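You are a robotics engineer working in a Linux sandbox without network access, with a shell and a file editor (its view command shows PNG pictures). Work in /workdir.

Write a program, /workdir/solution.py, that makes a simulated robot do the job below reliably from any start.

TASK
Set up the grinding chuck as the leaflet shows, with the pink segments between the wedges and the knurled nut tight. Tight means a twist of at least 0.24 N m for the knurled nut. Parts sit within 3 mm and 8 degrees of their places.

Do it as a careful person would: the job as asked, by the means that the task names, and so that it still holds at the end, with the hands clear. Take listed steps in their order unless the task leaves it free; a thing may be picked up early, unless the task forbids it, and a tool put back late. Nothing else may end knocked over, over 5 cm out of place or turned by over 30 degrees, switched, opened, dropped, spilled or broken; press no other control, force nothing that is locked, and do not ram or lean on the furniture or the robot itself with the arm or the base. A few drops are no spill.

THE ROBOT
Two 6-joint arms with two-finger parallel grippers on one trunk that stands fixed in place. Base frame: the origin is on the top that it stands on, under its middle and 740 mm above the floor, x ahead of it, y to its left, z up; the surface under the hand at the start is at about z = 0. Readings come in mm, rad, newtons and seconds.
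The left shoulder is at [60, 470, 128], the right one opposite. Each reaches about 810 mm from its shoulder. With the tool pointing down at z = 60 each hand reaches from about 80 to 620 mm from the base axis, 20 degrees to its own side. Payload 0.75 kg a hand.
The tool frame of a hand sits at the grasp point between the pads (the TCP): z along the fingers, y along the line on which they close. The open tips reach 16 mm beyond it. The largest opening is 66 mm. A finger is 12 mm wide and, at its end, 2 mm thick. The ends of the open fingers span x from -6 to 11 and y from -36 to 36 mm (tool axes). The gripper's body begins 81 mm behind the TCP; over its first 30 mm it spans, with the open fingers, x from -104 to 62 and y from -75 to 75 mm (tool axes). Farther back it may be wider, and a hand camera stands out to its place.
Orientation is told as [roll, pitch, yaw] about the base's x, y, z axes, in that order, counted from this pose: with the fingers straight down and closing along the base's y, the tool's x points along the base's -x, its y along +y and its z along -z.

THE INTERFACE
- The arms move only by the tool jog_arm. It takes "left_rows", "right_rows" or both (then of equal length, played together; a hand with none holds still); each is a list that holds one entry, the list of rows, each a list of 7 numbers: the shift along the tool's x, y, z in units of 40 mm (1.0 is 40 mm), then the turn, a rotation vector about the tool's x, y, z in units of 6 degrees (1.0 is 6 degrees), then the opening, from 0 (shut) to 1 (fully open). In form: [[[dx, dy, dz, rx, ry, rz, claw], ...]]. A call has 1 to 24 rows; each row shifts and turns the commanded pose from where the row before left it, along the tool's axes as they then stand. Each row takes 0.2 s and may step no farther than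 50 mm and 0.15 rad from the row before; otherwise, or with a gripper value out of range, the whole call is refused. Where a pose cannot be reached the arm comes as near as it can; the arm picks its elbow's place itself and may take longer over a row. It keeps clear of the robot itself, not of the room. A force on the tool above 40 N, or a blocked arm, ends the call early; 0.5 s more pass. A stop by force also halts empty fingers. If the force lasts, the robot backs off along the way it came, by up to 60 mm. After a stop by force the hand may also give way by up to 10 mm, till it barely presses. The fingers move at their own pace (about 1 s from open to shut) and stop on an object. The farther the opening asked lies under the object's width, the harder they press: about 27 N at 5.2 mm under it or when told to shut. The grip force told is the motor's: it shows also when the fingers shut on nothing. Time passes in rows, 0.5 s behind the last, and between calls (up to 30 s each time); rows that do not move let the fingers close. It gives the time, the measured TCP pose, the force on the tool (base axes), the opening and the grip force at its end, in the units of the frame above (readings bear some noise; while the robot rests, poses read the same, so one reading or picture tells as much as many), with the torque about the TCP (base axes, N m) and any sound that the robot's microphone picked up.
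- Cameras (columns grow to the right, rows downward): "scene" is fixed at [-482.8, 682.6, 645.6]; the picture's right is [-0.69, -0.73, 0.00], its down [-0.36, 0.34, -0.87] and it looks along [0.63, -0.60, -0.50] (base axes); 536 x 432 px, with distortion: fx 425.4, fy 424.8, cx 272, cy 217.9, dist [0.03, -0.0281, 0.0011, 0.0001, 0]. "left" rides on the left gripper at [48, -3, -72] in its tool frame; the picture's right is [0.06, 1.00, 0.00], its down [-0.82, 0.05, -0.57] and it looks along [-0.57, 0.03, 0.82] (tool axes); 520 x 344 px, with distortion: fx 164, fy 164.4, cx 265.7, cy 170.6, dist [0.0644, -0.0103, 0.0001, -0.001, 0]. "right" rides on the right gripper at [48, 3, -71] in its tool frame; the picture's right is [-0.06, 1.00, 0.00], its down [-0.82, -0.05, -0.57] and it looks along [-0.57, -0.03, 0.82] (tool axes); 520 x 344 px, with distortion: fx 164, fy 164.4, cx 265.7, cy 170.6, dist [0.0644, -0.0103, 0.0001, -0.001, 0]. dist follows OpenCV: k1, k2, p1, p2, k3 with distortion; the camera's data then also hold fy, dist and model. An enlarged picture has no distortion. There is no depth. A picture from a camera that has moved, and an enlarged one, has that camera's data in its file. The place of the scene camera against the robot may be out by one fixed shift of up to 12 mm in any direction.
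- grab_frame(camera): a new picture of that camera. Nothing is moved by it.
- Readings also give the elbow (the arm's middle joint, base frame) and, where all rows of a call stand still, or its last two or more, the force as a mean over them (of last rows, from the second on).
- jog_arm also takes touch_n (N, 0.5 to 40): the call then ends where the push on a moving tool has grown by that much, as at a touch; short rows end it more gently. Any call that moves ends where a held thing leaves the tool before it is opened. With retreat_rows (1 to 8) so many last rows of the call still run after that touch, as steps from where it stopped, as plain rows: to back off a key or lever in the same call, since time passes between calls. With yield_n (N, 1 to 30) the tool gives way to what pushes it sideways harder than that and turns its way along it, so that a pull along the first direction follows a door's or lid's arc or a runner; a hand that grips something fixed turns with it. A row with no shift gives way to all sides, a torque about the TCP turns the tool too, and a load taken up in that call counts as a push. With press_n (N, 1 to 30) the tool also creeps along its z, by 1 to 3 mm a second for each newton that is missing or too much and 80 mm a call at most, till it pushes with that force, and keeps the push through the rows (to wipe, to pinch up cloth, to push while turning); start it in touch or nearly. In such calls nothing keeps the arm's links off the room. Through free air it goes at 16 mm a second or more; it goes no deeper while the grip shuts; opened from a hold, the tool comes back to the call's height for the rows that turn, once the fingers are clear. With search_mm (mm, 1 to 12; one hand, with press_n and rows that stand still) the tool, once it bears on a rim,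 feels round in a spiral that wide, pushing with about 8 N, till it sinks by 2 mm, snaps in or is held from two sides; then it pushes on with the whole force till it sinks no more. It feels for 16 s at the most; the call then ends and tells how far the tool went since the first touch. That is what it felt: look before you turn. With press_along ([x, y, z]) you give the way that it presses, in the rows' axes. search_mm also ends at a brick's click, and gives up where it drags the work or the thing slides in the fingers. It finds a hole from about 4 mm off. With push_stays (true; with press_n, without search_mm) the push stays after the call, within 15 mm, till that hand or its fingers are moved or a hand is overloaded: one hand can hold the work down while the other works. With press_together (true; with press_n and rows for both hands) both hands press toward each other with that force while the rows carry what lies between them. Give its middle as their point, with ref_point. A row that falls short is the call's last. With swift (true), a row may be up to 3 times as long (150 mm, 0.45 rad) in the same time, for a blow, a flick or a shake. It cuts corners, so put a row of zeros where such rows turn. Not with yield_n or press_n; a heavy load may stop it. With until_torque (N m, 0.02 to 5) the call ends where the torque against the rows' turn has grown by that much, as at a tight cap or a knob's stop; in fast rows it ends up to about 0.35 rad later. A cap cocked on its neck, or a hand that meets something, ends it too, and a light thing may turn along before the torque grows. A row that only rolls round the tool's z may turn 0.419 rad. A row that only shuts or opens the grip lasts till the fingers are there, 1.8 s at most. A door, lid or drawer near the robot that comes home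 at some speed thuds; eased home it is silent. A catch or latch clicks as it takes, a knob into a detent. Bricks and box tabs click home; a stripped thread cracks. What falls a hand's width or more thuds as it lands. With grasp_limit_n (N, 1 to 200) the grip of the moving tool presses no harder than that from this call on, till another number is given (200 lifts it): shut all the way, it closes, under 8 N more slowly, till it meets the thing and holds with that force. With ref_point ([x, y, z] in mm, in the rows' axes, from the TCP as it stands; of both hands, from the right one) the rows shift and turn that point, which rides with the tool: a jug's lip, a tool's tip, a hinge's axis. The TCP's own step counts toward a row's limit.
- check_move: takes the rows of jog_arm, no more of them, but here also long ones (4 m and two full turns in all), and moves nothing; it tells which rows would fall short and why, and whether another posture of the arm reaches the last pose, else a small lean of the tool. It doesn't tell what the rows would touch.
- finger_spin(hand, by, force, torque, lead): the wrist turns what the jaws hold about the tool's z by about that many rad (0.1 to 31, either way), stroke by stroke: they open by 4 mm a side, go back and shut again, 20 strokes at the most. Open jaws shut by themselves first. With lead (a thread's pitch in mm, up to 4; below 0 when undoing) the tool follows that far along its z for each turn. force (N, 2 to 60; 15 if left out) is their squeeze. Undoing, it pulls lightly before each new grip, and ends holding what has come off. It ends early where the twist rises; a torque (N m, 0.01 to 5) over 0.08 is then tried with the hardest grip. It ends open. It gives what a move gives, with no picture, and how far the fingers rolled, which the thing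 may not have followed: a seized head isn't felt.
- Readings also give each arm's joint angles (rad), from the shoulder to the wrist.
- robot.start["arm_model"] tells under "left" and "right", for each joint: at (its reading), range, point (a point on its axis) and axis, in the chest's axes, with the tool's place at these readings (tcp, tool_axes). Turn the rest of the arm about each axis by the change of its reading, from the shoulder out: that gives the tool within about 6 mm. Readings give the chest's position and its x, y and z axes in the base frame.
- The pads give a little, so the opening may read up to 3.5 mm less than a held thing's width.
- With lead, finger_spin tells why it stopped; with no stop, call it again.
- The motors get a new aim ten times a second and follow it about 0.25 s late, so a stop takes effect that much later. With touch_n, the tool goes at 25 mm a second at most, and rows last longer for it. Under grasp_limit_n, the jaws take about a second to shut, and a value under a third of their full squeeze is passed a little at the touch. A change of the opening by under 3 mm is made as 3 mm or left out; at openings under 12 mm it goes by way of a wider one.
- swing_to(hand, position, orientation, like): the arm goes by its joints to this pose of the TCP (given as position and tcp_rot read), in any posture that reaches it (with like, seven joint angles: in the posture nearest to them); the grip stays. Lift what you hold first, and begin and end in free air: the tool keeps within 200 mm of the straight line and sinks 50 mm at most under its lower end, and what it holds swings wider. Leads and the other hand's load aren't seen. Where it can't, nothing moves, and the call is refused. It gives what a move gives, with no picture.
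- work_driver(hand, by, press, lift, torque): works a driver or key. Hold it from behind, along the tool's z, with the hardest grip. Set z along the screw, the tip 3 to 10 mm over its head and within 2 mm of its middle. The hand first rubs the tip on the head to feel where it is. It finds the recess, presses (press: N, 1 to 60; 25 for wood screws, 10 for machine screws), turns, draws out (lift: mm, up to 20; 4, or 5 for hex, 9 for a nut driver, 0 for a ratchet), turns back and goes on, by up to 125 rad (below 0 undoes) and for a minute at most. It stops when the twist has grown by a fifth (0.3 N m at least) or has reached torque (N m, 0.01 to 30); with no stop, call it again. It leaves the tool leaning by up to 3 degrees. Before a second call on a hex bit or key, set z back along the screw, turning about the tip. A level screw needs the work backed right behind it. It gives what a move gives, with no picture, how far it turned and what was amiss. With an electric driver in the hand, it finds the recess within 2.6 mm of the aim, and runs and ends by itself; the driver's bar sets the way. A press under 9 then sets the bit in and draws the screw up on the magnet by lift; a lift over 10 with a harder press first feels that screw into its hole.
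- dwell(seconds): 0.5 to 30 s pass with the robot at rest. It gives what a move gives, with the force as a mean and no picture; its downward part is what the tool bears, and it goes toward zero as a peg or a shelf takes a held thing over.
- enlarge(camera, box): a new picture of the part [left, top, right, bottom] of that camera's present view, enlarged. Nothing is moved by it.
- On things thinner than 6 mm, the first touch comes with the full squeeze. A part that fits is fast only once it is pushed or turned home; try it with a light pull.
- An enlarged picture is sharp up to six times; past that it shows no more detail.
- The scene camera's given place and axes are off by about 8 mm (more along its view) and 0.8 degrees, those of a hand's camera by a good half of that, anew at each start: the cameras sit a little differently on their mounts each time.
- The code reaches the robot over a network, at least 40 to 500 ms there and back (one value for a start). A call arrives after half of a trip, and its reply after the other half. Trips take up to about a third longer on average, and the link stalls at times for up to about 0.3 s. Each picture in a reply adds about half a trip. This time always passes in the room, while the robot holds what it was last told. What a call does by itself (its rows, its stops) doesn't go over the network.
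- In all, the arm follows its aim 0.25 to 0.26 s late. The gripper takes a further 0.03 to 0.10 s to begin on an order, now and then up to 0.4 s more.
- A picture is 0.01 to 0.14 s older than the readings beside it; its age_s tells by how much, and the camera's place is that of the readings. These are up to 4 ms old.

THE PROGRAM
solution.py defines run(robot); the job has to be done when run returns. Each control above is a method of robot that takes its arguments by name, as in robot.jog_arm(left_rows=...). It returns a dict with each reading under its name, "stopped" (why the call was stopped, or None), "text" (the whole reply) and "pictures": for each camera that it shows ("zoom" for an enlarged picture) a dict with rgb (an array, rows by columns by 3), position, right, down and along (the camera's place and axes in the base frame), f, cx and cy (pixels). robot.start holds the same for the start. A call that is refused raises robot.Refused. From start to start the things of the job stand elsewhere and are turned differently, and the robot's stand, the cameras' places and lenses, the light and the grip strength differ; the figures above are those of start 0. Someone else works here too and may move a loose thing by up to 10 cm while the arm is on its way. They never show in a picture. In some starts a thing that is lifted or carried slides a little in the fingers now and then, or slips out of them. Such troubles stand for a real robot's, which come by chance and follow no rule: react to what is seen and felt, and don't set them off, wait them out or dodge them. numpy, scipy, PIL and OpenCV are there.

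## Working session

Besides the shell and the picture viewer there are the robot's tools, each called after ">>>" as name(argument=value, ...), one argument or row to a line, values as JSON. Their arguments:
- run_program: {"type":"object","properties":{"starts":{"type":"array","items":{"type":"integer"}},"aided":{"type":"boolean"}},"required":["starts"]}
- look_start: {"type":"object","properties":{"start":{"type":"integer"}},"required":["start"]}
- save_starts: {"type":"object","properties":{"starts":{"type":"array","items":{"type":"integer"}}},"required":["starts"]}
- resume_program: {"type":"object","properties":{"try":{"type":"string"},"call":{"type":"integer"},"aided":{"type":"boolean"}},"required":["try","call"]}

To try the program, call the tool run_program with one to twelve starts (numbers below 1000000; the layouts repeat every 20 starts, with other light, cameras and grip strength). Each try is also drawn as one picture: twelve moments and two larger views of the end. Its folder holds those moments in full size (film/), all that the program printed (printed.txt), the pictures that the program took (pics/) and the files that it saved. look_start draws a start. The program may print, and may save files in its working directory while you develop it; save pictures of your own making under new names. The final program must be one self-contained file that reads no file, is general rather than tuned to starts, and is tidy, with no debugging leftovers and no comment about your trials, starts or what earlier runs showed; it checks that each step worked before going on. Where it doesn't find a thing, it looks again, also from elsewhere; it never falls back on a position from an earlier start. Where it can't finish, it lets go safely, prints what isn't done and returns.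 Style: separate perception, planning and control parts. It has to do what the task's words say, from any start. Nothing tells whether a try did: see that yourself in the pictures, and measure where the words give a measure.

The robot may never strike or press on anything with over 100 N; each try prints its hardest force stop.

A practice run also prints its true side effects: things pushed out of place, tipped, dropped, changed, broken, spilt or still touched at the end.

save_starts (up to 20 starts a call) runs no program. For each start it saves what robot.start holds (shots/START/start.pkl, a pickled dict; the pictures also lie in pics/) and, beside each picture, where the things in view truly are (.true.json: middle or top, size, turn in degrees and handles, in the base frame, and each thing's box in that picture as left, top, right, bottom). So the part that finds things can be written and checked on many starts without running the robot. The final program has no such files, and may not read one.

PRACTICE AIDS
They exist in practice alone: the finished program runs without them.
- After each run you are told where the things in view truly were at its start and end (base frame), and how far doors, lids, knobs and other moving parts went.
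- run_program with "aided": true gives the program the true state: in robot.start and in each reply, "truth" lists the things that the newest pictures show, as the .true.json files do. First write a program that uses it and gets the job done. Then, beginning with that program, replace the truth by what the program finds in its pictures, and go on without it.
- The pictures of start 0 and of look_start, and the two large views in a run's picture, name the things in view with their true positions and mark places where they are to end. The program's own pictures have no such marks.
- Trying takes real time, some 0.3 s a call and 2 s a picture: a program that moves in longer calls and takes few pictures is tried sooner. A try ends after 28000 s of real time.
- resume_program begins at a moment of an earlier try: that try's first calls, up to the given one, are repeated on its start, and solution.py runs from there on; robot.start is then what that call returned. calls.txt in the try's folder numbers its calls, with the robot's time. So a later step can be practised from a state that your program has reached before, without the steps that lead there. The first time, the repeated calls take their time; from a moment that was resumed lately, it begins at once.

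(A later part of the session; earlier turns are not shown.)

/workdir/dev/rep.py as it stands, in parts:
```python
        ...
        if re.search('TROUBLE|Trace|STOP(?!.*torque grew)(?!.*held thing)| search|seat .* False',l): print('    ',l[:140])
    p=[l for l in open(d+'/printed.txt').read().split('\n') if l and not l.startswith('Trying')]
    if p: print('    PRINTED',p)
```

View /workdir/v/c.png

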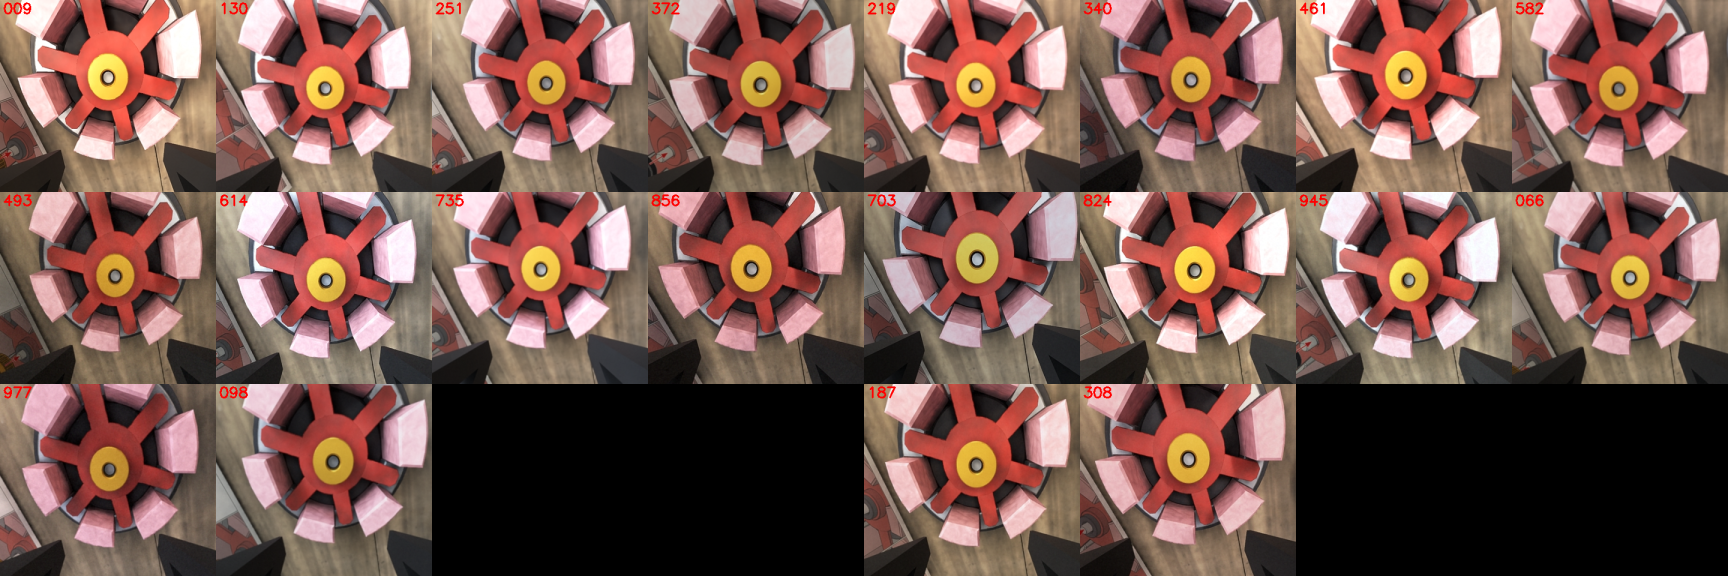

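```bash
cd /workdir && cmp solution.py runs/059_start83308/solution.py && cmp solution.py runs/058_start71009/solution.py && echo "solution.py = tested file"; rm -rf runs/058_*/pics runs/059_*/pics
for d in runs/*; do [ -f $d/solution.py ] && [ $(wc -l < $d/solution.py) -gt 800 ] && echo "${d#runs/} $(grep -c -E 'Not done|Giving up|Traceback' $d/printed.txt)"; done | awk '{split($1,a,"_"); n[a[1]]++; if($2>0){f[a[1]]=f[a[1]]" "a[2]}} END{for(k in n) print k,n[k],f[k]}' | sort
echo; grep -H "Trying\|Looking" runs/058_*/printed.txt runs/059_*/printed.txt | sed 's/runs\/05._//; s/\/printed.txt//'
```

```text
solution.py = tested file
022 1 
035 10 
040 10 
041 10 
042 12  start2063 start6151
049 6  start20405
055 10 
056 10 
058 10 
059 10 

start71372:Trying again: the right arm stopped in row 7 (right hand): the held thing left the tool.
start71372:Trying again: the steel wedge is not where it was.
start71977:Trying again: the steel wedge has turned too far in the fingers.
start82340:Trying again: the steel wedge is not where it was.
start82461:Trying again: the left arm stopped in row 5 (left hand): the held thing left the tool.
start82582:Trying again: the hand would meet the robot at the pink segment.
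start82703:Trying again: the steel wedge is not where it was.
start82945:Trying again: the steel wedge is not where it was.
start83187:Trying again: the left arm stopped in row 5 (left hand): the held thing left the tool.
start83308:Trying again: the right arm stopped in row 12 (right hand): the held thing left the tool.
start83308:Trying again: the star clamp is not where it was.
```

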